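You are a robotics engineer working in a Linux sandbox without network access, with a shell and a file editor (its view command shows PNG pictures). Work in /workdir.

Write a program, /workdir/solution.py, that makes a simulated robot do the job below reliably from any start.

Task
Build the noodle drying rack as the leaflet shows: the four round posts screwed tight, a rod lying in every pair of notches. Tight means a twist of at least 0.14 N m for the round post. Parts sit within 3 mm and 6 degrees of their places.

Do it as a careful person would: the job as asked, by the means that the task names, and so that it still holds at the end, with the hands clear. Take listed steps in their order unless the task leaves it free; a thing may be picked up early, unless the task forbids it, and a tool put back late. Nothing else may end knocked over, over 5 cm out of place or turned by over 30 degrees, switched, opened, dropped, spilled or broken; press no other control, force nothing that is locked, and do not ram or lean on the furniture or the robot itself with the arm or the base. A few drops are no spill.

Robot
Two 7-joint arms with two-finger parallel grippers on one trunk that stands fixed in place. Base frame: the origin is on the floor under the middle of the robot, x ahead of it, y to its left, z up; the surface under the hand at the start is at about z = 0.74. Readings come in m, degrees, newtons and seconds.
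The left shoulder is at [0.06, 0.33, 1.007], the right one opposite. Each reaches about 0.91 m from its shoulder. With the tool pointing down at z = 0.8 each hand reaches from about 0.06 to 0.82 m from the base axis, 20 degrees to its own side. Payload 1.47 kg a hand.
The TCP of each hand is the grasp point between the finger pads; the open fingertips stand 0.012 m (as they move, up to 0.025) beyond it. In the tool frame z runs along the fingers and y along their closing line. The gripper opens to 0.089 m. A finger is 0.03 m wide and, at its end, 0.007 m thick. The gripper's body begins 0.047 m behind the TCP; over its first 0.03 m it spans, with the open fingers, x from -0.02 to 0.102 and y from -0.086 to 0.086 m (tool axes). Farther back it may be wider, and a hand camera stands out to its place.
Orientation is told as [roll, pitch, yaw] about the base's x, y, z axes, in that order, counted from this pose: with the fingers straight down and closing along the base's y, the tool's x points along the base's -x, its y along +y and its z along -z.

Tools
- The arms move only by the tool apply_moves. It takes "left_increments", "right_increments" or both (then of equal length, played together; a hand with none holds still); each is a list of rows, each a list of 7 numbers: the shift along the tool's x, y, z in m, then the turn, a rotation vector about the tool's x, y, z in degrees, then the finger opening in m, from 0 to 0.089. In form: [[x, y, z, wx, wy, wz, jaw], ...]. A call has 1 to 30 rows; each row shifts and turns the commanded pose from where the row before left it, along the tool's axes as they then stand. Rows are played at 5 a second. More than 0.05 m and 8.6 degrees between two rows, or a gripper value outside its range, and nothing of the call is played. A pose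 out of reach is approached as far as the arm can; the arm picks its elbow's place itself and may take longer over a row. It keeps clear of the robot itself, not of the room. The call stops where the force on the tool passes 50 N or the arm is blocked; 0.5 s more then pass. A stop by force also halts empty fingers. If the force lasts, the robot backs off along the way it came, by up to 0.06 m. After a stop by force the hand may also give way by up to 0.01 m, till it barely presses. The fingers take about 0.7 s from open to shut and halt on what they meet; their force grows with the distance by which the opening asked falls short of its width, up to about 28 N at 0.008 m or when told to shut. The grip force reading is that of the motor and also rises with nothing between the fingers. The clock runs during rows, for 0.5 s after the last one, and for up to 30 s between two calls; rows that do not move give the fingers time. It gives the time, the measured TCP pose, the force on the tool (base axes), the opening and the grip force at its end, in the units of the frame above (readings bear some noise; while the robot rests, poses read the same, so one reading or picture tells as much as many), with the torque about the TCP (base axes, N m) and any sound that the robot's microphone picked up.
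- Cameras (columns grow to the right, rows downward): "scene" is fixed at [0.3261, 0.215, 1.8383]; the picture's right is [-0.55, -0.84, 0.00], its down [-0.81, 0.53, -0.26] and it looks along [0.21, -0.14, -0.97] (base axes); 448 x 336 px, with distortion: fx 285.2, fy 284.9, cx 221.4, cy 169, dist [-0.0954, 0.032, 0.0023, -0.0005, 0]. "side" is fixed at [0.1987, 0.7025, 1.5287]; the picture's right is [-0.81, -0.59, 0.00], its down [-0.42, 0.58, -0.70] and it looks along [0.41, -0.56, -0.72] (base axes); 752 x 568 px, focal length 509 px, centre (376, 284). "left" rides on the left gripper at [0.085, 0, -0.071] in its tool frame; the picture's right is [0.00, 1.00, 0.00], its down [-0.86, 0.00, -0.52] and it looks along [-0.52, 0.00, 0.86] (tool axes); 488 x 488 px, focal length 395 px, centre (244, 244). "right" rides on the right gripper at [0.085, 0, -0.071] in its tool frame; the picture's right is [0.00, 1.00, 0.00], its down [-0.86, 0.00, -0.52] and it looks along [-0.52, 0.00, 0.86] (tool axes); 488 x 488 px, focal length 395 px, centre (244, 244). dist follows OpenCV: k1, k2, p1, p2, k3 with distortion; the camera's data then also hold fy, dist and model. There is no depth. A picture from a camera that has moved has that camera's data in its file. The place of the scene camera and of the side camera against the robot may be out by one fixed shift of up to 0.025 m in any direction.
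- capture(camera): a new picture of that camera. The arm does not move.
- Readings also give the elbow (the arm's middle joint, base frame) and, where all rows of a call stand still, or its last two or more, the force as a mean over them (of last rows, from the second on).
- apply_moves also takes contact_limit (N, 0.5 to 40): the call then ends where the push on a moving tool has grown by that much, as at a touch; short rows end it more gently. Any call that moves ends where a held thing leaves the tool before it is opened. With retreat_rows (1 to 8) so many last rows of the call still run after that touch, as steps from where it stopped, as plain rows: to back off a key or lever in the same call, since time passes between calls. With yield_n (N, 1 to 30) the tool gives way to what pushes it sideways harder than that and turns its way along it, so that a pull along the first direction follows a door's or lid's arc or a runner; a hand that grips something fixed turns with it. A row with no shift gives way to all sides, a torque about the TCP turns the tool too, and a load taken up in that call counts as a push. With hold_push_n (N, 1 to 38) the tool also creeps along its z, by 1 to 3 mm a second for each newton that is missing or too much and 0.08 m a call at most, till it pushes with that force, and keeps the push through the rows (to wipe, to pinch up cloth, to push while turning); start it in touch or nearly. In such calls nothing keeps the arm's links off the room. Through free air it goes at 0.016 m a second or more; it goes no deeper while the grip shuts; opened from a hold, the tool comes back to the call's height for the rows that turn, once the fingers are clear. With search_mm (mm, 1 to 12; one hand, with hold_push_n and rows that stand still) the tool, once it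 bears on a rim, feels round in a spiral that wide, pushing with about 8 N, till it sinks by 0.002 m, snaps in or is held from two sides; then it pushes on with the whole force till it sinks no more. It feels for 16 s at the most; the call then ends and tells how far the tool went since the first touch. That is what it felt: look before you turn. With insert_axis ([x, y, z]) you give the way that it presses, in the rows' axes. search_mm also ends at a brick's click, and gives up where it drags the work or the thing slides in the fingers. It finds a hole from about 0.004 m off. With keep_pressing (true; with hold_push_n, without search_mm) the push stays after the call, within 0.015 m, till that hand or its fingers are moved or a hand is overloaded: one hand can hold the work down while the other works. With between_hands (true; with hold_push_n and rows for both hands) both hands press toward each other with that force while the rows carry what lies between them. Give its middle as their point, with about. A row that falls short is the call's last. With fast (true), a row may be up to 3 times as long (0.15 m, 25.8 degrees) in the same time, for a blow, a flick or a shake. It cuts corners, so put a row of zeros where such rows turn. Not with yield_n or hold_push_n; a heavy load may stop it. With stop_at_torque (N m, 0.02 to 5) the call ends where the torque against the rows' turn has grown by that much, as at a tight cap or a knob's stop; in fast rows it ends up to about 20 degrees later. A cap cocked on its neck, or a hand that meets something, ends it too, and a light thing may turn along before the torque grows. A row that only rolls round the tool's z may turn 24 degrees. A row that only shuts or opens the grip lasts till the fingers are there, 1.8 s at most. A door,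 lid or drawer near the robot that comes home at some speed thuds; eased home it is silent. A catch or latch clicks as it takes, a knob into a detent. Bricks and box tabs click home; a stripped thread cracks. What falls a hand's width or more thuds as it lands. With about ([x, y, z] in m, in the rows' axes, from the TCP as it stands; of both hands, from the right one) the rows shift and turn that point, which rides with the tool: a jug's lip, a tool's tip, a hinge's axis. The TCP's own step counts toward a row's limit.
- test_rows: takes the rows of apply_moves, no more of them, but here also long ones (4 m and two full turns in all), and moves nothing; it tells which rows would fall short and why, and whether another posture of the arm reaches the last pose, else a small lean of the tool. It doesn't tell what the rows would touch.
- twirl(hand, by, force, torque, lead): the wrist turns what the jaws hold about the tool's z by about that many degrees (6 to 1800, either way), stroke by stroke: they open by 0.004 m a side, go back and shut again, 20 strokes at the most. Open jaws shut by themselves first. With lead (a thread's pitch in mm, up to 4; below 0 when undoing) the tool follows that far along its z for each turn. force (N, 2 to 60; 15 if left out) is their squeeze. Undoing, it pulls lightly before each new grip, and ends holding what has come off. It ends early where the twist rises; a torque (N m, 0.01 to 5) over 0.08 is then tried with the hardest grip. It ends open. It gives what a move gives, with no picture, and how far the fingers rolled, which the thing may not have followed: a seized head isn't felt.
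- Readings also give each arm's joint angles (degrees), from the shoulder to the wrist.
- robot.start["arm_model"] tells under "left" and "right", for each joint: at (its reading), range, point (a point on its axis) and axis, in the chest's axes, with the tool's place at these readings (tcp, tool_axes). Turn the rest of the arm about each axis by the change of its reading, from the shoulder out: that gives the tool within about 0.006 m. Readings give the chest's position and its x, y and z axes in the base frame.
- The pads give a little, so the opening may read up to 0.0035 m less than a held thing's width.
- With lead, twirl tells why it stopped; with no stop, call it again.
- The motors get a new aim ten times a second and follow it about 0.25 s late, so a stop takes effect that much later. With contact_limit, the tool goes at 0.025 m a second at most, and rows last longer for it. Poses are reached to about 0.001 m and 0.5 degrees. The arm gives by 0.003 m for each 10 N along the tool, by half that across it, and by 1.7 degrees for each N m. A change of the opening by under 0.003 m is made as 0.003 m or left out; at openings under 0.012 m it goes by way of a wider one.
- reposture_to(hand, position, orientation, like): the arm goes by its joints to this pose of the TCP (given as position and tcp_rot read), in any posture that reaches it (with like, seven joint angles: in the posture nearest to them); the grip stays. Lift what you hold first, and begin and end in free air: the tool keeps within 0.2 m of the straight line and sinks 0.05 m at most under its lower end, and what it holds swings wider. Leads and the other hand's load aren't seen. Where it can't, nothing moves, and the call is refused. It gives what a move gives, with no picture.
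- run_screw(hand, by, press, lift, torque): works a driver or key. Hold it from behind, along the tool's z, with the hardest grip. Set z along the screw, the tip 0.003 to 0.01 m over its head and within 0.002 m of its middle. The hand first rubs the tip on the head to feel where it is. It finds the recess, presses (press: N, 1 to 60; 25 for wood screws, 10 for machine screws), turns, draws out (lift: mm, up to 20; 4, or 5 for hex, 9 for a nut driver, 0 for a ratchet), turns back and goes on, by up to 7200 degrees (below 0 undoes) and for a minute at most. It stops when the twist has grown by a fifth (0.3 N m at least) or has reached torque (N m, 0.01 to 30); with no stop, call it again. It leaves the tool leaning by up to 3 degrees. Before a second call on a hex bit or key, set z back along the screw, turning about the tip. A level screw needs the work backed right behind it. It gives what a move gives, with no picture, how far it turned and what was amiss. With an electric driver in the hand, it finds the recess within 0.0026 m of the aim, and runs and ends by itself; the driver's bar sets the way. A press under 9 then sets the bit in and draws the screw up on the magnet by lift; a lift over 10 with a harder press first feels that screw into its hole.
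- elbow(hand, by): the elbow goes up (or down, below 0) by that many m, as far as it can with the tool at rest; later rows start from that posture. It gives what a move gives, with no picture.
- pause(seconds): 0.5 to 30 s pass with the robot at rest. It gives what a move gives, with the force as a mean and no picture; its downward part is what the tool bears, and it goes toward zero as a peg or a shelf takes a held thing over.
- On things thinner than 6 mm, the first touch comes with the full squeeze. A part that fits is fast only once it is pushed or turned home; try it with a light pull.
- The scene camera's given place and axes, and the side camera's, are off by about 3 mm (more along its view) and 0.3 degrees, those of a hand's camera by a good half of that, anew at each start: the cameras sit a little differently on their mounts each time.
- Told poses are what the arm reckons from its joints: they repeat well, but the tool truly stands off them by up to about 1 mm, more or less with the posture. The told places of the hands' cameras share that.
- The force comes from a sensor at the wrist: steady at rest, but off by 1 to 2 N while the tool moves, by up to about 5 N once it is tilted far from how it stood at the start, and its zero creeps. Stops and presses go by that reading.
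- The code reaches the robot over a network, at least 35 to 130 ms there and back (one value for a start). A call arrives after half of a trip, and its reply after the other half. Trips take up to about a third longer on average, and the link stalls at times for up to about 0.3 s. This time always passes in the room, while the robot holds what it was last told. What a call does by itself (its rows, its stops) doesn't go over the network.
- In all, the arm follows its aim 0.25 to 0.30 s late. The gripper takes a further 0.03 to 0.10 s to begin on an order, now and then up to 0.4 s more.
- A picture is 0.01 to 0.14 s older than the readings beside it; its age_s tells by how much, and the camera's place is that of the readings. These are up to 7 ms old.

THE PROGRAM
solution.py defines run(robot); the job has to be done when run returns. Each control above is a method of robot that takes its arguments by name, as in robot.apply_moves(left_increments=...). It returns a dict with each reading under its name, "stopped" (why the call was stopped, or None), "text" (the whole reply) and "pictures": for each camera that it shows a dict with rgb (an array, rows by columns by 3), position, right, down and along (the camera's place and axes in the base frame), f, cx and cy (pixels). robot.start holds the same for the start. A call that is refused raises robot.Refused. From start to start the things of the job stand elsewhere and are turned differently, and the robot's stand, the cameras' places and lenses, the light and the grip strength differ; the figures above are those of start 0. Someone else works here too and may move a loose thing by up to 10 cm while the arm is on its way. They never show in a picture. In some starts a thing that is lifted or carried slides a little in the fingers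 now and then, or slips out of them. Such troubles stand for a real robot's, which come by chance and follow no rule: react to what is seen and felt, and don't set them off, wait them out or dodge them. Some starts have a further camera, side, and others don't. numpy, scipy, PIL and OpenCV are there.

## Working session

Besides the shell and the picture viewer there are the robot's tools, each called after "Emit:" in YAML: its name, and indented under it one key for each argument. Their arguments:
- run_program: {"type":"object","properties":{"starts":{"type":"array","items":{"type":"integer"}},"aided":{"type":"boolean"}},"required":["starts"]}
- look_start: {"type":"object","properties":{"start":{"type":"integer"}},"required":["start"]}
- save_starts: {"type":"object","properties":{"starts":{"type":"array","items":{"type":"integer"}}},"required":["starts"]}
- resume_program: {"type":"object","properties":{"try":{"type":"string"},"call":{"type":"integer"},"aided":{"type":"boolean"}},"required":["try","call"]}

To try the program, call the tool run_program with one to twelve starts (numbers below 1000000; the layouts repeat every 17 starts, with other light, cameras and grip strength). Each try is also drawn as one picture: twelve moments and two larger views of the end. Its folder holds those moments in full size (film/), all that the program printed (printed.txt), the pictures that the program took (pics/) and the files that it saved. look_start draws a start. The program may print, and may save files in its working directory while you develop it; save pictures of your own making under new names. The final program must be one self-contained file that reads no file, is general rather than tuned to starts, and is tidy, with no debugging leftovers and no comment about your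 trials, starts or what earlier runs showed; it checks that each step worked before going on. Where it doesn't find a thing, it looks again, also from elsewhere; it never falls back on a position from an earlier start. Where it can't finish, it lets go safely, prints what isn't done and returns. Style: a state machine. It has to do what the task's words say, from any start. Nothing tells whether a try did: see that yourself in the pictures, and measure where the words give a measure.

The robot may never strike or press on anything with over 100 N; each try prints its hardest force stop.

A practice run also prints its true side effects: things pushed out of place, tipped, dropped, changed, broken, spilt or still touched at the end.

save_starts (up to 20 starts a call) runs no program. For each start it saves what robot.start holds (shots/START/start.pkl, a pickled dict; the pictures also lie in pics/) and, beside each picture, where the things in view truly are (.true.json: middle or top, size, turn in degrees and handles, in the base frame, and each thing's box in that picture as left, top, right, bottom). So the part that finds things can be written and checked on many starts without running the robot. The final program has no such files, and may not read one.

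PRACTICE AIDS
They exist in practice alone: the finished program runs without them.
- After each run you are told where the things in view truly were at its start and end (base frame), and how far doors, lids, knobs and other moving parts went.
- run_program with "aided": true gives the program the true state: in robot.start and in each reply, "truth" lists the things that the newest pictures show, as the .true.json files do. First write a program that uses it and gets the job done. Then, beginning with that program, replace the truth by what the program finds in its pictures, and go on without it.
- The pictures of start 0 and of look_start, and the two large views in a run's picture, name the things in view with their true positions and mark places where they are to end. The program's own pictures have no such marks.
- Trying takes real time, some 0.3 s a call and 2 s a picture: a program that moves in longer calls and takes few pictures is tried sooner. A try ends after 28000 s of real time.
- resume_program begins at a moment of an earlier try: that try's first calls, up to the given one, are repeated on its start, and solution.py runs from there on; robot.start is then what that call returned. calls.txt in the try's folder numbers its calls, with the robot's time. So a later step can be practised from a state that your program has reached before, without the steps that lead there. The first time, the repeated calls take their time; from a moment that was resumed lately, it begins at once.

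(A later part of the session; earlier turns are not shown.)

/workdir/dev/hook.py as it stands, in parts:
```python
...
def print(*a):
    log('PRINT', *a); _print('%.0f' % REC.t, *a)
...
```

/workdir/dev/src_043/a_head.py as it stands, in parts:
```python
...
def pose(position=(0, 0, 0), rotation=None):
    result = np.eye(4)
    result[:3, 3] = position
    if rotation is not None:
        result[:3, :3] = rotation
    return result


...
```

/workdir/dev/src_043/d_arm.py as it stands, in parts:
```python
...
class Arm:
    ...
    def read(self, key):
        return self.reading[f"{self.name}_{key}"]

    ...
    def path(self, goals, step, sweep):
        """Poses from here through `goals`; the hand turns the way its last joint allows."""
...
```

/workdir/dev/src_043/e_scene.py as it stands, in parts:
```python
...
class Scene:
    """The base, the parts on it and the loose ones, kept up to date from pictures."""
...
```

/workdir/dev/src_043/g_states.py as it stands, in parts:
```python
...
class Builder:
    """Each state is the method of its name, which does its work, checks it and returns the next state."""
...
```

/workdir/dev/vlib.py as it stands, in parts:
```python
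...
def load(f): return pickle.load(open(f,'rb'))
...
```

```bash
cd /workdir; cat > dev/rp_dump.py <<'EOF'
import sys,pickle,numpy as np,cv2,os,io,contextlib
sys.path.insert(0,'/workdir/dev'); import replay
cv2.setNumThreads(1)
for run in sys.argv[1:]:
    m,robot=replay.load('/workdir/runs/'+run); held=[]; reviews=[]
    f=m.Builder.load_has_slid
    def g(self,view):
        a=self.arm; n=robot.i; pic=robot.calls[n-1][2]['pictures'][a.name]
        e=dict(n=n,pic=pic,tool=a.pose,width=a.read('width'),shape=a.load.shape.name,load=a.load.pose.copy(),name=a.name,mount=a.mount,balance=a.balance)
        e['slid']=f(self,view); e['after']=a.load.pose.copy(); held.append(e); return e['slid']
    m.Builder.load_has_slid=g
    r=m.Scene.review
    def review(self,views):
        r(self,views); reviews.append((robot.i,self.base.pose.copy(),[s.part.pose.copy() if s.part else None for s in self.slots],[s.correction for s in self.slots]))
    m.Scene.review=review
    with contextlib.redirect_stdout(io.StringIO()): m.run(robot,dump=False)
    pickle.dump((held,reviews),open(f'/workdir/dev/rp_{run}.pkl','wb')); print(run,robot.i,len(robot.calls),len(held),flush=True)
EOF
export OMP_NUM_THREADS=1 OPENBLAS_NUM_THREADS=1
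(python3 dev/rp_dump.py 043_start{170,169,165,166,167,168} 042_start{154,155,159} > v/rp1.txt 2>&1 &) ; (python3 dev/rp_dump.py 043_start{171,172,173,174,175,176} 042_start{160,161,164} > v/rp2.txt 2>&1 &) ; sleep 2; dev/lg 043_start167 150 165 190; echo; dev/lg 043_start168 168 180 190; echo; dev/lg 043_start169 682 698 190 | grep -v "fit rail"; echo; dev/lg 043_start173 808 846 190
```

```text
 150 333.5 r 6 p [0.5179 -0.042 1.1026] [0.1 28.1 -164.3] F [0.1 -0.1 0.1] T [0.02 0.01 0.01] w 0.0886 j [18 16 23] 
 152 335.2 r 4 p [0.5194 0.0831 1.1036] [0.0 27.7 -159.8] F [-0.2 0.1 0.6] T [0.0 -0.01 -0.01] w 0.0886 j [24 23 34] 
 153 336.7 reposture right [0.5196 0.0835 1.1038] [0.0 27.6 -159.7] [52.3 8.2 -7.5 94.2 -12.8 53.1 30.4] 
 155 338.7 r 4 p [0.6468 0.0844 1.1037] [0.0 28.1 -163.0] F [-0.2 -0.1 0.5] T [0.01 -0.01 0.0] w 0.0886 j [43 -8 22] 
 157 340.5 r 4 p [0.6446 -0.0402 1.1032] [-0.2 28.2 -167.1] F [0.0 0.1 0.1] T [0.01 0.01 -0.01] w 0.0886 j [ 38 -11 17] 
 158 340.5 fit base 5 views 4 score 0.72 2267 at [0.6521 0.0335 0.753 ] d [0. 0.1 0.2] [0. 0. 0.1]
 158 340.5 fit base 1 views 4 score 0.76 850 at [0.6521 0.0336 0.753 ] d [ 0.1 -0. 0. ] [ 0. 0. -0.]
 158 340.5 fit square post 1 views 4 score 0.69 361 at [ 0.7559 -0.0763 0.8245] d [ 0.3 -0.2 -0.2] [-0.1 -0.1 0.6]
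 158 340.5 fit square post 1 views 4 score 0.74 308 at [ 0.5881 -0.1034 0.8245] d [-0.2 0.4 0.9] [-0.3 -0.1 -0.1]
 158 340.5 fit square post 1 views 4 score 0.75 407 at [0.7162 0.1705 0.8245] d [0.1 0.2 0.7] [ 0.1 -0.2 0.2]
 158 340.5 fit square post 1 views 4 score 0.74 267 at [0.5483 0.1435 0.8245] d [-0.2 -0.2 -0. ] [-0.2 0.2 -0.2]
 158 340.5 CHOOSE right step 2 square post at [0.125 -0.085 0.0]
 159 340.5 APPROACH right step 3 rail at [-0.125 0.0 0.095]
 159 340.5 plan right [ 0.5979 -0.19 0.7602] cost 4.2 lean [15. -0.018] [15.0448 2.4154] grip [0.0295 0. 0.0377] CARRY
 160 345.4 r 14 p [0.5591 -0.1907 0.8476] [0.0 15.1 179.8] F [-0.1 0.1 0.4] T [-0.01 0.01 0.0] w 0.0353 j [ 34 -17 20] 
 161 345.4 fit rail 1 views 1 score 0.73 328 at [ 0.5979 -0.19 0.7602] d [-0.1 0.5 -0. ] [ 0.1 -0.1 0.1]
 161 345.4 fit rail 1 views 1 score 0.55 356 at [ 0.5639 -0.1896 0.7602] d [-0.1 -0. -0.4] [ 0. -0. 0.1]
 161 345.4 fit rail 1 views 1 score 0.44 344 at [ 0.5809 -0.1896 0.7602] d [-1.1 0. -0.7] [ 0.1 -0.1 0.1]
 161 345.4 fit rail 1 views 1 score 0.49 294 at [ 0.6149 -0.1896 0.7601] d [ 1.7 -0.1 -0. ] [ 0. -0. -0.1]
 161 345.4 fit rail 1 views 1 score 0.71 254 at [ 0.6319 -0.1895 0.7601] d [ 0. -0. 0.1] [ 0. 0.1 -0. ]
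 161 345.4 GRASP right step 3 rail at [-0.125 0.0 0.095]
 162 349.6 r 19 p [0.559 -0.1897 0.799] [0.1 15.1 179.8] F [0.0 -0.2 1.1] T [0.02 0.02 0.01] w 0.0353 j [ 32 -15 18] cl4.0 TOUCH 15
 162 349.6 PRINT stopped while trying to take the part: the fingers met something on the way down
 162 349.6 RECOVER right step 3 rail at [-0.125 0.0 0.095]
 163 350.7 r 2 p [0.559 -0.1897 0.799] [0.0 15.1 179.8] F [-0.1 -0.3 0.8] T [0.03 -0.01 0.01] w 0.0353 j [ 32 -15 18] 
 164 352.6 r 6 p [0.5593 -0.1899 0.8694] [0.0 15.1 179.7] F [0.0 -0.1 0.0] T [0.02 -0.01 0.0] w 0.0353 j [ 34 -17 21] 
 164 352.6 SURVEY right step 3 rail at [-0.125 0.0 0.095]
 165 355.2 r 10 p [0.4231 -0.422 1.0873] [0.0 28.1 173.6] F [0.1 0.2 0.1] T [0.01 0.02 -0.01] w 0.0889 j [ 17 -25 11] 

 168 371.7 APPROACH left step 4 rod at [0.0 0.051 0.117]
 168 371.7 plan left [0.6152 0.1699 0.7496] cost 4.2 lean [-0. -0.] [-0. -0.] grip [0.125 0. 0.0282] NUDGE
 169 375.6 l 15 p [0.5657 0.0015 1.1029] [-0.2 28.0 163.8] F [-0.5 0.7 0.2] T [-0.08 -0.07 -0.03] w 0.0888 j [-6 44 29] 
 170 377.5 reposture left [0.5654 0.0015 1.1029] [0.0 27.9 163.9] [44.2 4.3 -8.8 99.6 -10.9 50.2 24.6] 
 171 377.5 fit base 7 views 1 score 0.79 1309 at [ 0.6354 -0.0098 0.753 ] d [0.7 0.5 0.2] [0. 0. 0.1]
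 172 379.8 l 7 p [0.5544 0.1764 0.9773] [0.1 28.3 171.6] F [-0.7 0.1 0.1] T [-0.02 -0.08 0.0] w 0.0888 j [ 34 -16 21] 
 173 379.8 fit rod 1 views 1 score 0.63 234 at [0.6152 0.1699 0.7496] d [-0. -0.3 -0.7] [0. 0.1 0.1]
 174 381.5 l 5 p [0.49 0.1702 0.8478] [0.0 0.1 179.8] F [-0.6 0.2 0.3] T [-0.02 -0.08 0.0] w 0.0208 j [ 35 -15 18] 
 175 381.5 fit rod 1 views 1 score 0.76 92 at [0.6152 0.1697 0.7489] d [ 0.6 -0.5 0. ] [ 0. 0.1 -0.2]
 175 381.5 NUDGE left step 4 rod at [0.0 0.051 0.117]
 176 386.0 l 19 p [0.4895 0.1711 0.7871] [-0.4 -0.3 179.8] F [-0.5 0.1 1.2] T [0.0 -0.12 -0.01] w 0.0208 j [ 38 -17 14] cl4.0 TOUCH 18
 176 386.0 PRINT stopped while trying to sweep the part away from a ledge: the fingers met something on the way down
 176 386.0 RECOVER left step 4 rod at [0.0 0.051 0.117]
 177 387.0 l 2 p [0.4894 0.171 0.7871] [-0.4 -0.3 179.8] F [-0.4 0.1 0.7] T [0.01 -0.11 -0.01] w 0.0208 j [ 38 -17 14] 
 178 388.8 l 6 p [0.4898 0.1718 0.8574] [-0.3 -0.3 179.8] F [-0.8 0.2 0.0] T [-0.03 -0.12 -0.01] w 0.0208 j [ 39 -19 18] 
 178 388.8 SURVEY left step 4 rod at [0.0 0.051 0.117]
 179 392.6 l 12 p [0.425 0.4859 1.086] [0.0 28.1 -169.0] F [-0.7 0.1 0.4] T [-0.04 -0.07 -0.01] w 0.0888 j [ 17 -32 8] 
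 180 394.9 reposture left [0.4253 0.4854 1.0858] [0.1 28.0 -168.9] [-22.4 -37.0 -3.1 140.2 6.3 49.8 -17.1] 

 683 1377.3 r 1 p [0.5587 -0.4104 0.7764] [-0.2 14.9 -180.0] F [0.8 1.2 -0.1] T [-0.2 0.15 -0.02] w 0.022 j [ -2 -6 -25] 
 684 1378.5 r 3 p [0.5583 -0.4107 0.8116] [-0.3 14.9 -180.0] F [-0.2 0.7 -1.0] T [-0.13 -0.04 -0.02] w 0.022 j [ 0 -9 -21] 
 684 1378.5 CARRY right step 6 rail at [0.125 0.0 0.206]
 685 1382.5 r 16 p [0.5664 -0.3932 1.0888] [0.0 14.2 -176.2] F [0.0 0.7 -0.5] T [-0.12 0.01 -0.01] w 0.022 j [ 2 -10 -12] 
 686 1386.3 r 16 p [0.6906 -0.106 1.0898] [0.5 15.0 -108.9] F [0.4 0.1 0.5] T [-0.09 0.05 0.02] w 0.022 j [ 12 6 -54] 
 687 1386.3 fit base 15 views 1 score 0.57 596 at [ 0.7311 -0.1116 0.972 ] d [ 0.5 0.2 -0.6] [ 0. 0. -0.1]
 687 1386.3 SEAT right step 6 rail at [0.125 0.0 0.206]
 688 1392.3 r 25 p [0.7179 -0.1481 1.03] [0.0 15.0 -109.6] F [-0.2 0.1 -0.2] T [-0.07 -0.03 0.01] w 0.022 j [ 10 1 -60] cl8.0 
 689 1394.7 r 19 p [0.7181 -0.1483 1.0246] [0.1 15.3 -109.6] F [-0.2 0.1 1.1] T [-0.01 -0.01 0.03] w 0.022 j [ 10 2 -61] cl8.0 TOUCH 9
 690 1411.9 r 5 p [0.7186 -0.1489 1.0189] [0.2 14.7 -108.9] F [0.7 1.3 0.5] T [-0.17 0.01 -0.02] w 0.022 j [ 10 2 -61] {'hold_push_n': 8.0 'search_mm': 4} ['the right tool went since the fir
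 690 1411.9 PRINT step 6 rail at [0.125 0.0 0.206]: it does not go in
 691 1413.3 r 3 p [0.7194 -0.1498 1.052] [-0.2 14.8 -109.7] F [-0.2 0.0 0.1] T [-0.06 -0.02 0.0] w 0.022 j [ 10 2 -59] 
 691 1413.3 CARRY right step 6 rail at [0.125 0.0 0.206]
 692 1414.7 r 4 p [0.7006 -0.1529 1.0879] [-0.1 15.3 -110.1] F [0.1 0.0 0.4] T [-0.07 0.02 0.03] w 0.022 j [ 9 3 -58] 
 693 1414.7 fit base 15 views 1 score 0.44 369 at [ 0.7311 -0.1116 0.972 ] d [ 2.3 0.1 -0.3] [0. 0. 0.5]
 693 1414.7 SEAT right step 6 rail at [0.125 0.0 0.206]
 694 1418.9 r 16 p [0.721 -0.1493 1.0291] [-0.1 15.8 -109.4] F [-0.1 -0.3 -0.2] T [-0.01 -0.02 0.03] w 0.022 j [ 9 3 -61] cl8.0 
 695 1423.4 r 18 p [0.7211 -0.1493 1.0006] [0.2 16.2 -109.4] F [-0.2 -0.1 1.0] T [-0.01 -0.03 0.01] w 0.022 j [ 9 4 -62] cl8.0 TOUCH 18
 696 1424.9 r 3 p [0.7206 -0.1491 1.0004] [-0.3 16.2 -109.5] F [0.1 -0.2 0.7] T [-0.01 0.0 0.03] w 0.0352 j [ 9 4 -62] 
 697 1426.3 r 4 p [0.7181 -0.1575 1.0295] [-0.3 16.2 -109.5] F [0.0 -0.2 0.4] T [-0.02 0.0 0.02] w 0.0352 j [ 8 4 -62] 
 698 1427.8 r 4 p [0.7141 -0.1581 1.074] [-0.3 16.2 -109.5] F [0.0 -0.5 0.5] T [0.03 0.0 0.03] w 0.0352 j [ 8 4 -60] 
 698 1427.8 CHECK right step 6 rail at [0.125 0.0 0.206]

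 808 1617.8 l 17 p [0.5619 -0.0181 1.099] [-0.4 0.0 89.3] F [-1.0 -0.1 0.9] T [0.01 -0.16 0.03] w 0.0112 j [ 23 22 -50] cl8.0 
 809 1621.8 l 17 p [0.5623 -0.0181 1.0233] [-0.4 0.0 89.3] F [-1.2 0.1 0.5] T [-0.03 -0.19 0.02] w 0.0112 j [ 19 23 -50] cl8.0 
 810 1624.7 l 11 p [0.5625 -0.019 1.0082] [0.0 -0.2 89.3] F [-2.0 0.8 7.5] T [0.14 -0.1 0.06] w 0.0112 j [ 19 23 -50] cl8.0 
 811 1626.5 l 3 p [0.5625 -0.0188 1.0083] [0.0 -0.2 89.3] F [-0.9 0.0 0.8] T [-0.01 -0.14 0.03] w 0.0213 j [ 19 23 -50] 
 812 1627.9 l 4 p [0.5626 -0.0185 1.0265] [0.5 0.1 88.8] F [-0.9 0.3 0.6] T [-0.04 -0.14 0.02] w 0.0213 j [ 20 23 -51] 
 813 1628.7 l 1 p [0.5621 -0.0183 1.0326] [-0.3 0.2 89.3] F [-0.7 0.2 1.4] T [-0.04 -0.11 0.03] w 0.0213 j [ 20 23 -50] 
 814 1630.0 l 4 p [0.5621 -0.0182 1.0777] [-0.2 0.2 89.3] F [-1.1 -0.5 0.7] T [0.07 -0.17 0.02] w 0.0213 j [ 22 22 -50] 
 814 1630.0 CHECK left step 7 rod at [0.0 0.017 0.228]
 815 1630.0 fit rod 1 views 1 score 0.82 154 at [ 0.563 -0.0187 0.994 ] d [0.6 1.1 0.2] [ 0.3 -0. 0.3]
 815 1630.0 CHOOSE left step 7 rod at [0.0 0.017 0.228]
 816 1630.0 APPROACH left step 7 rod at [0.0 0.051 0.228]
 816 1630.0 plan left [0.5691 0.4239 0.7636] cost 3.8 lean [0. 0.] [0.0047 0.2257] grip [0. 0. 0.014] CARRY
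 817 1633.9 l 14 p [0.5098 -0.007 1.2113] [-0.1 28.4 162.5] F [0.5 -0.2 0.6] T [0.03 0.1 0.02] w 0.0887 j [23 17 25] 
 818 1633.9 fit base 20 views 1 score 0.61 3133 at [ 0.5804 -0.0189 0.753 ] d [ 0.2 -0.1 0.6] [0. 0. 0.]
 819 1637.7 l 14 p [0.5077 0.4216 0.9925] [-0.2 28.1 -174.8] F [-0.7 0.3 0.9] T [-0.04 -0.04 0.01] w 0.0887 j [ 5 -17 -3] 
 820 1637.7 fit rod 1 views 1 score 0.62 234 at [0.5691 0.4239 0.7636] d [-0.1 0.6 0.3] [-0. -0. 0.1]
 821 1639.6 l 5 p [0.5689 0.4235 0.8467] [0.2 -0.1 179.1] F [-0.8 -0.1 0.6] T [-0.01 -0.12 0.02] w 0.0208 j [ 7 -18 -17] 
 822 1639.6 fit rod 1 views 1 score 0.82 154 at [0.569 0.4246 0.7639] d [-1.5 -0.1 -0.1] [ 0. 0.1 -0. ]
 822 1639.6 GRASP left step 7 rod at [0.0 0.051 0.228]
 823 1644.2 l 19 p [0.5696 0.4244 0.7784] [0.2 0.1 179.2] F [-1.1 0.2 0.8] T [-0.04 -0.17 0.02] w 0.0208 j [ 5 -16 -20] cl4.0 
 824 1644.2 fit rod 1 views 1 score 0.94 82 at [0.569 0.4244 0.7638] d [ 0. 0.2 -0.6] [ 0. 0.1 -0. ]
 825 1645.6 l 1 p [0.5693 0.4244 0.7788] [0.1 -0.1 179.1] F [-1.2 -0.1 2.0] T [-0.08 -0.03 0.03] w 0.0115 j [ 5 -16 -19] 
 826 1646.8 l 3 p [0.569 0.4237 0.8132] [0.0 0.0 179.2] F [-0.9 0.3 0.5] T [-0.06 -0.13 0.02] w 0.0115 j [ 6 -17 -18] 
 826 1646.8 CARRY left step 7 rod at [0.0 0.051 0.228]
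 827 1652.2 l 23 p [0.5505 0.3072 1.1287] [-0.1 0.2 158.3] F [-0.8 0.1 0.2] T [-0.03 -0.12 0.01] w 0.0115 j [ 13 -11 -20] 
 828 1657.4 l 23 p [0.4888 -0.078 1.1037] [0.1 -0.1 89.4] F [-0.6 0.1 0.6] T [-0.02 -0.1 0.02] w 0.0115 j [ 39 7 -45] 
 829 1657.4 fit base 20 views 1 score 0.62 1179 at [ 0.5292 -0.0183 0.994 ] d [-0.6 -0.8 0.5] [0. 0. 0.1]
 829 1657.4 SEAT left step 7 rod at [0.0 0.051 0.228]
 830 1661.7 l 17 p [0.5287 -0.0185 1.0988] [0.1 -0.2 89.4] F [-1.0 0.2 0.6] T [-0.06 -0.15 0.03] w 0.0115 j [ 33 6 -53] cl8.0 
 831 1665.7 l 17 p [0.5291 -0.0184 1.0247] [0.2 -0.2 88.8] F [-0.6 -0.1 1.1] T [-0.01 -0.1 0.03] w 0.0115 j [ 32 6 -53] cl8.0 
 832 1668.4 l 11 p [0.5286 -0.0191 1.0136] [0.3 0.3 88.9] F [-1.1 0.4 1.8] T [-0.16 -0.12 0.06] w 0.0115 j [ 32 6 -53] cl8.0 TOUCH 11
 833 1669.8 l 3 p [0.5283 -0.0188 1.013] [0.2 -0.4 89.4] F [-0.8 0.1 0.8] T [-0.03 -0.12 0.02] w 0.0213 j [ 32 6 -52] 
 834 1671.2 l 4 p [0.5282 -0.0188 1.0433] [0.2 -0.4 89.4] F [-0.8 0.0 0.6] T [-0.01 -0.12 0.02] w 0.0213 j [ 32 7 -52] 
 835 1672.6 l 4 p [0.528 -0.0194 1.0884] [0.2 -0.4 89.4] F [-1.1 0.4 0.4] T [-0.07 -0.16 0.02] w 0.0213 j [ 32 7 -52] 
 835 1672.6 CHECK left step 7 rod at [0.0 0.051 0.228]
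 836 1672.6 fit rod 1 views 1 score 0.72 154 at [ 0.5292 -0.0183 0.994 ] d [0. 2.4 0.4] [ 0.4 -0. 0.1]
 836 1672.6 CHOOSE left step 7 rod at [0.0 0.051 0.228]
 836 1672.6 INSPECT left step 7 rod at [0.0 0.051 0.228]
 837 1676.0 l 13 p [0.4479 -0.0677 1.2112] [-0.1 27.9 157.8] F [0.4 -0.1 0.5] T [0.01 0.09 0.02] w 0.0885 j [43 8 31] 
 839 1677.7 l 4 p [0.4462 0.0569 1.2118] [0.0 28.3 163.2] F [0.4 0.1 1.0] T [0.0 0.11 0.02] w 0.0885 j [38 2 25] 
 841 1680.0 l 4 p [0.5731 0.055 1.2112] [-0.1 27.9 166.4] F [-0.4 0.1 0.9] T [-0.01 0.01 0.02] w 0.0885 j [34 -2 19] 
 843 1682.4 l 4 p [0.5757 -0.0691 1.2117] [0.3 28.0 161.8] F [0.1 0.2 0.7] T [-0.04 0.05 0.01] w 0.0885 j [40 2 24] 
 844 1682.4 fit base 21 views 4 score 0.58 10158 at [ 0.5806 -0.019 0.753 ] d [-0.1 0.1 0.8] [ 0. 0. -0.]
 844 1682.4 fit base 5 views 4 score 0.68 997 at [ 0.5805 -0.0189 0.753 ] d [-0.7 0.3 0.1] [0. 0. 0.]
 844 1682.4 fit rod 1 views 4 score 0.55 729 at [ 0.5291 -0.0183 0.994 ] d [-0.5 1. -0.1] [-0.9 0. -0.1]
 844 1682.4 fit rod 1 views 4 score 0.61 726 at [ 0.5286 -0.0173 0.9939] d [ 0.5 11. 1. ] [0. 0. 0.]
 844 1682.4 fit rod 1 views 4 score 0.75 727 at [ 0.5291 -0.0063 0.9948] d [0.7 0.4 2.2] [-0.4 0. 0.1]
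 844 1682.4 PRINT step 7 rod at [0.0 0.051 0.228]: not seated
 844 1682.4 fit rod 1 views 4 score 0.72 729 at [ 0.5631 -0.0187 0.994 ] d [0.8 2.3 0.3] [ 0.1 -0. 0.2]
 844 1682.4 fit rod 1 views 4 score 0.72 729 at [ 0.5639 -0.0164 0.9943] d [0. 0. 0.] [0. 0. 0.]
 844 1682.4 fit rod 1 views 4 score 0.71 750 at [ 0.5971 -0.0192 0.994 ] d [-0.1 1.7 -0.1] [ 0.1 -0. -0. ]
 844 1682.4 fit rod 1 views 4 score 0.71 750 at [ 0.597 -0.0174 0.9939] d [0. 0. 0.] [0. 0. 0.]
 844 1682.4 fit rod 1 views 4 score 0.48 652 at [ 0.6311 -0.0196 0.994 ] d [0.8 0.3 2. ] [-0.6 0. -0. ]
 844 1682.4 fit rod 1 views 4 score 0.57 657 at [ 0.6319 -0.0193 0.996 ] d [ 0.2 10.2 -0.2] [0. 0. 0.]
 844 1682.4 fit rod 1 views 4 score 0.57 657 at [ 0.6321 -0.009 0.9958] d [-0. 0.3 0.2] [-0.5 0. -0.1]
 844 1682.4 fit rod 1 views 4 score 0.57 655 at [ 0.6321 -0.009 0.9958] d [0. 0.3 0.1] [-0.4 0. -0. ]
 844 1682.4 CHOOSE left step 7 rod at [0.0 0.051 0.228]
 845 1682.4 APPROACH left step 7 rod at [0.0 -0.051 0.228]
 845 1682.4 plan left [ 0.6313 -0.009 0.994 ] cost 2.5 lean [14.9981 -0.2358] [14.9981 -0.2358] grip [-0. -0. 0.014] ADJUST
 846 1687.0 l 3 p [0.5102 -0.0065 1.2109] [0.1 27.9 162.2] F [-0.2 -0.1 1.1] T [0.02 0.05 0.04] w 0.0885 j [38 2 25] 
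```

```bash
cd /workdir && cat v/rp1.txt v/rp2.txt; ls dev/rp_*.pkl; ps aux | grep rp_dump | head; diff -r src dev/src_043 && echo same; cat build.sh; wc -l src/*.py
```

```text
agent      773  0.0  0.0   4320  2652 ?        S    12:42   0:00 grep rp_dump
same
#!/bin/bash
cd /workdir
cat src/a_head.py src/b_parts.py src/c_vision.py src/c2_search.py src/d_arm.py src/e_scene.py src/f_plan.py src/g_states.py > final.py
if [ "$1" = final ]; then cp final.py solution.py; else cat final.py dev/hook.py "$@" > solution.py; fi
python3 -m py_compile solution.py && (python3 -m pyflakes final.py 2>/dev/null; wc -l final.py)
   108 src/a_head.py
   214 src/b_parts.py
   166 src/c2_search.py
   203 src/c_vision.py
   193 src/d_arm.py
   406 src/e_scene.py
   456 src/f_plan.py
   599 src/g_states.py
  2345 totalls: cannot access 'dev/rp_*.pkl': No such file or directory
```

```bash
cd /workdir && cat src/a_head.py src/b_parts.py
```

```text
"""Builds the noodle drying rack with two arms and their hand cameras.

The job is a state machine (see Builder).  Parts are found and measured by fitting
edge models to the pictures; each one is picked, carried, set in place by feel and
then checked by eye.  Lengths are in metres, angles in degrees, poses are 4 x 4 matrices.
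"""
import contextlib
import enum
import functools
import itertools
from collections import namedtuple

import cv2
import numpy as np
from scipy.spatial.transform import Rotation


# ---------------------------------------------------------------- geometry

X, Y, Z = np.eye(3)
FINGERS_DOWN = np.diag([-1.0, 1.0, -1.0])


def turn(axis, degrees=1.0):
    """Rotation matrix about `axis`, by its length times `degrees`."""
    return cv2.Rodrigues(np.radians(np.asarray(axis, float) * degrees))[0]


def pose(position=(0, 0, 0), rotation=None):
    result = np.eye(4)
    result[:3, 3] = position
    if rotation is not None:
        result[:3, :3] = rotation
    return result


def inverse(a):
    return pose(-a[:3, :3].T @ a[:3, 3], a[:3, :3].T)


def shifted(a, by):
    result = a.copy()
    result[..., :3, 3] += by
    return result


def turned(a, centre, axis, degrees):
    """Pose `a` turned about a line through `centre`."""
    return pose(centre, turn(axis, degrees)) @ shifted(a, -np.asarray(centre))


def carried(a, points):
    """Points given in frame `a`, expressed in that frame's parent."""
    return np.asarray(points, float) @ a[:3, :3].T + a[:3, 3]


def rotation_vector(rotation):
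    return Rotation.from_matrix(rotation).as_rotvec(degrees=True)


def length(v):
    return np.linalg.norm(v, axis=-1)


def unit(v):
    return v / np.maximum(length(v), 1e-12)[..., None]


def wrapped(angle, period=360.0):
    return (angle + period / 2) % period - period / 2


def heading(v):
    return np.degrees(np.arctan2(v[..., 1], v[..., 0]))


def toward(angle):
    return np.array([np.cos(np.radians(angle)), np.sin(np.radians(angle)), 0.0])


def angle_between(a, b):
    return np.degrees(np.arccos(np.clip(unit(a) @ unit(b), -1.0, 1.0)))


def likeness(poses, to):
    """How much the axes of the poses are like those of `to`: 3 where they are the same."""
    return np.sum(np.asarray(poses)[..., :3, :3] * to[:3, :3], (-2, -1))


def nearest(poses, to):
    return np.argmax(likeness(poses, to))


def hand_rotation(yaw, lean=(0.0, 0.0)):
    """Tool axes for fingers turned by `yaw` and leaning by the horizontal vector `lean`."""
    return turn([lean[1], -lean[0], 0.0]) @ turn(Z, yaw) @ FINGERS_DOWN


def yaw_of(tool):
    """The yaw that `hand_rotation` takes, for one tool pose or a stack of them."""
    across, fingers = tool[..., :3, 0], tool[..., :3, 2]
    return heading(-across - (fingers - Z) * across[..., 2:] / (1.0001 - fingers[..., 2:]))


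def lean_of(tool):
    """The lean that `hand_rotation` takes, for one tool pose or a stack of them."""
    return unit(tool[..., :2, 2]) * angle_between(tool[..., :3, 2], -Z)[..., None]


# ---------------------------------------------------------------- the parts

TABLE, TRAY, BASE_TOP = 0.740, 0.748, 0.766
BASE_HALF = np.array([0.150, 0.110])
HOLES = [(x, y) for x in (-0.125, 0.125) for y in (-0.085, 0.085)]
NOTCHES = (-0.051, -0.017, 0.017, 0.051)
POST, RAIL_BODY, ROD_RADIUS = 0.095, 0.016, 0.006
TENON, STUD, PIN = 0.014, 0.028, 0.024
POST_HALF = 0.01087     # as a post with its eased edges shows in a picture


class Shape:
    """A body made of convex solids, with points along its edges and a chain of balls for clearance."""

    def __init__(self, name):
        self.name = name
        self.solids, self.flanks = [], []
        self.edges, self.balls = np.zeros((0, 4, 3)), np.zeros((0, 4))

    def edge(self, a, b, face, other_face, spacing=0.004):
        count = max(1, round(length(b - a) / spacing))
        samples = [[a + (b - a) * (k + 0.5) / count, unit(b - a), face, other_face] for k in range(count)]
        self.edges = np.concatenate([self.edges, samples])

    def prism(self, profile, half_width, middle=0.0, glued=False):
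        """A convex (x, z) polygon drawn out along y; if glued, its first side lies on another solid."""
        corners = np.array([[x, middle, z] for x, z in profile])
        normals = unit(np.cross(np.roll(corners, -1, 0) - corners, Y))
        normals *= np.sign(np.sum(normals * (corners - corners.mean(0)), 1))[:, None]
        for k, (a, b) in enumerate(zip(corners, np.roll(corners, -1, 0))):
            self.edge(a - half_width * Y, a + half_width * Y, normals[k], normals[k - 1])
            for side in (-1, 1) if k or not glued else ():
                self.edge(a + side * half_width * Y, b + side * half_width * Y, normals[k], side * Y)
        offsets = np.append(np.sum(normals * corners, 1), [half_width + middle, half_width - middle])
        self.solids.append((np.vstack([normals, Y, -Y]), offsets))
        return self

    def box(self, x, y, z):
        profile = [(x[0], z[0]), (x[1], z[0]), (x[1], z[1]), (x[0], z[1])]
        return self.prism(profile, abs(y[1] - y[0]) / 2, (y[0] + y[1]) / 2)

    def ring(self, centre, axis, radius, sides, slopes=(90.0, 90.0)):
        """A round edge between two faces whose normals rise toward `axis` by these angles."""
        across = turn(axis, 180.0 / sides) @ np.roll(axis, 1)
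        for k in range(sides):
            out = turn(axis, 360.0 * (k + 0.5) / sides) @ across
            along = np.cross(axis, out) * radius * np.tan(np.pi / sides)
            middle = np.asarray(centre) + radius * out
            faces = [toward(slope)[0] * out + toward(slope)[1] * axis for slope in slopes]
            self.edge(middle - along, middle + along, *faces, spacing=0.003)
        return self

    def lathe(self, *profile):
        """A convex solid turned about z, from (radius, height) points in rising order."""
        profile = np.array(profile)
        slopes = [-90.0, *(heading(np.diff(profile, axis=0)) - 90.0), 90.0]
        normals, offsets = [-Z, Z], [-profile[0, 1], profile[-1, 1]]
        for (radius, height), below, above in zip(profile, slopes, slopes[1:]):
            self.ring(height * Z, Z, radius, 16 if radius > 0.005 else 6, (below, above))
        for low, high, slope in zip(profile, profile[1:], slopes[1:]):
            out, up, _ = toward(slope)
            normals += [out * toward(angle) + up * Z for angle in range(0, 360, 30)]
            offsets += [0.965 * low[0] * out + low[1] * up] * 12
            count = max(1, round(length(high - low) / 0.004))
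            self.flanks += [(*(low + (high - low) * (k + 0.5) / count), out, up) for k in range(count)]
        self.solids.append((np.array(normals), np.array(offsets)))
        return self

    def chain(self, radius, low, high, x=0.0, y=0.0):
        heights = np.linspace(low, high, 1 + int(np.ceil((high - low) / 0.008)))
        self.balls = np.vstack([self.balls, [[x, y, z, radius] for z in heights]])
        return self

    def outline(self, eye):
        """Points and directions of the edges that face an eye at `eye`."""
        sight = unit(eye - self.edges[:, 0])
        facing = np.einsum("nk,nfk->nf", sight, self.edges[:, 2:]).max(1) > 0.03
        points, directions = [self.edges[facing, 0]], [self.edges[facing, 1]]
        radius, height, out, up = np.reshape(self.flanks, (-1, 4, 1)).transpose(1, 0, 2)
        cosine = (radius * out + (height - eye[2]) * up) / (out * length(eye[:2]) + 1e-9)
        grazed = np.abs(cosine[:, 0]) < 1.0
        for side in (-1, 1):
            ahead = toward(heading(eye))
            rim = cosine * ahead + side * np.sqrt(np.maximum(1 - cosine ** 2, 0.0)) * np.cross(Z, ahead)
            points.append((radius * rim + height * Z)[grazed])
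            directions.append((out * Z - up * rim)[grazed])
        return np.concatenate(points), np.concatenate(directions)

    def hides(self, eye, points, margin):
        """Which points lie behind the body, grown by `margin`, as seen from `eye`."""
        hidden = np.zeros(len(points), bool)
        for normals, offsets in self.solids:
            rate = (points - eye) @ normals.T
            crossing = (offsets + margin - normals @ eye) / np.where(rate == 0, 1e-12, rate)
            enters = np.where(rate < 0, crossing, 0.0).max(1)
            leaves = np.where(rate >= 0, crossing, 1.0).min(1)
            hidden |= enters < np.minimum(leaves, 1.0)
        return hidden


def base_shape():
    """Origin in the middle of the top face, x along the long side."""
    shape = Shape("base").box((-BASE_HALF[0], BASE_HALF[0]), (-BASE_HALF[1], BASE_HALF[1]), (TABLE - BASE_TOP, 0.0))
    for x, y in HOLES:
        shape.ring((x, y, 0.0), Z, 0.00735, 4)
    for x, y in itertools.product((-0.1, 0.0, 0.1), (-0.06, 0.0, 0.06)):
        shape.chain(0.013, -0.013, -0.013, x, y)
    return shape


def rim_shape():
    """The upper edge of the base, as something to keep clear of."""
    shape, corners = Shape("rim"), BASE_HALF * [(1, 1), (-1, 1), (-1, -1), (1, -1)]
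    for x, y in np.linspace(corners, np.roll(corners, 1, 0), 32, endpoint=False).reshape(-1, 2):
        shape.chain(0.001, 0.0, 0.0, x, y)
    return shape


def square_post_shape():
    """Origin in the middle of the shoulder, z toward the stud."""
    shape = Shape("square post").box((-POST_HALF, POST_HALF), (-POST_HALF, POST_HALF), (0.0, POST))
    shape.box((-0.007, 0.007), (-0.007, 0.007), (-TENON, 0.0)).lathe((0.003, POST), (0.003, POST + STUD - 0.001))
    return shape.chain(0.007, -0.007, 0.0).chain(0.012, 0.011, POST - 0.011).chain(0.003, POST, POST + STUD - 0.003)


def round_post_shape():
    """Origin in the middle of the threaded end, z toward the pin."""
    shape = Shape("round post").lathe((POST_HALF, 0.001), (POST_HALF, POST - 0.001))
    shape.lathe((0.003, POST), (0.003, POST + PIN - 0.001))
    return shape.chain(0.011, 0.010, POST - 0.010).chain(0.003, POST, POST + PIN - 0.003)


def rail_shape():
    """Origin in the middle of the underside, x toward the teeth, z along the rail."""
    shape = Shape("rail").box((0.0, RAIL_BODY), (-0.011, 0.011), (-0.102, 0.102))
    tooth = [(0.016, 0.007), (0.016, 0.012), (0.025, 0.012), (0.025, 0.009), (0.023, 0.007)]
    for notch, side in itertools.product(NOTCHES, (-1, 1)):
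        shape.prism([(x, notch + side * z) for x, z in tooth], 0.011, glued=True)
    for z in (-0.085, 0.085):
        shape.ring((RAIL_BODY, 0, z), X, 0.0041, 10).ring((0, 0, z), -X, 0.0041, 10)
    for y in (-0.003, 0.003):
        shape.chain(0.008, -0.094, 0.094, 0.008, y).chain(0.008, -0.056, 0.056, 0.017, y)
    return shape


def rod_shape():
    """Origin in the middle, z along the rod."""
    head = [(ROD_RADIUS, 0.1418), (0.0085, 0.144), (0.0085, 0.1515), (0.005, 0.155)]
    shape = Shape("rod").lathe((ROD_RADIUS, -0.1418), (ROD_RADIUS, 0.1418)).chain(ROD_RADIUS, -0.140, 0.140)
    shape.lathe(*head).lathe(*[(radius, -height) for radius, height in reversed(head)])
    return shape.chain(0.0085, -0.148, -0.148).chain(0.0085, 0.148, 0.148)


BASE, RIM, SQUARE_POST, ROUND_POST, RAIL, ROD = (
    base_shape(), rim_shape(), square_post_shape(), round_post_shape(), rail_shape(), rod_shape())


class Part:
    """A thing of some shape and where it is believed to be."""

    def __init__(self, shape, where):
        self.shape, self.pose = shape, where

    @property
    def middle(self):
        return carried(self.pose, self.shape.balls[:, :3].mean(0))

    def balls(self):
        return np.column_stack([carried(self.pose, self.shape.balls[:, :3]), self.shape.balls[:, 3]])


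def finger_tip(opening):
    """How far the fingertips stand beyond the tool point."""
    return np.interp(opening, (0.03, 0.05, 0.07, 0.089), (0.025, 0.023, 0.019, 0.012))


@functools.lru_cache(maxsize=64)
def hand_boxes(opening):
    """The hand as boxes (x, y and z ranges) in the tool frame: fingers first, then links, palm, camera, wrist."""
    inner, tip = opening / 2, finger_tip(opening)
    knuckle = np.interp(opening, (0.0, 0.089), (0.054, 0.086))
    finger = [((-0.015, 0.015), (inner, inner + 0.007), (tip - 0.010, tip)),
              ((-0.015, 0.015), (inner, inner + 0.012), (tip - 0.040, tip - 0.010)),
              ((-0.015, 0.015), (inner + 0.002, inner + 0.020), (-0.047, tip - 0.040)),
              ((-0.010, 0.010), (inner + 0.012, (inner + 0.020 + knuckle) / 2), (-0.060, tip - 0.050)),
              ((-0.008, 0.008), (inner + 0.012, knuckle), (-0.080, tip - 0.060))]
    boxes = [(x, sorted(side * np.array(y)), z) for x, y, z in finger for side in (-1, 1)]
    return np.array(boxes + [((-0.028, 0.028), (-0.053, 0.053), (-0.080, -0.046)),
                             ((-0.056, 0.040), (-0.053, 0.053), (-0.180, -0.077)),
                             ((0.040, 0.104), (-0.018, 0.018), (-0.120, -0.056)),
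                             ((-0.065, 0.065), (-0.065, 0.065), (-0.300, -0.180))])


@functools.lru_cache(maxsize=64)
def hand_corners(opening):
    return np.array([corner for box in hand_boxes(opening) for corner in itertools.product(*box)])


def hand_gap(boxes, tool, balls):
    """The smallest gap between some of the hand's boxes and any of the balls."""
    balls = balls[length(balls[:, :3] - carried(tool, (0, 0, -0.1))) < 0.25]
    local = carried(inverse(tool), balls[:, :3])[:, None]
    gaps = length(np.maximum(np.maximum(boxes[..., 0] - local, local - boxes[..., 1]), 0.0)) - balls[:, 3:]
    return gaps.min(initial=1.0)


def fingers(tool, opening):
    """The fingers as a part, for what they hide from the camera."""
    shape = Shape("fingers")
    for box in hand_boxes(opening)[:10]:
        shape.solids.append((np.vstack([np.eye(3), -np.eye(3)]), np.concatenate([box[:, 1], -box[:, 0]])))
    return Part(shape, tool)
```

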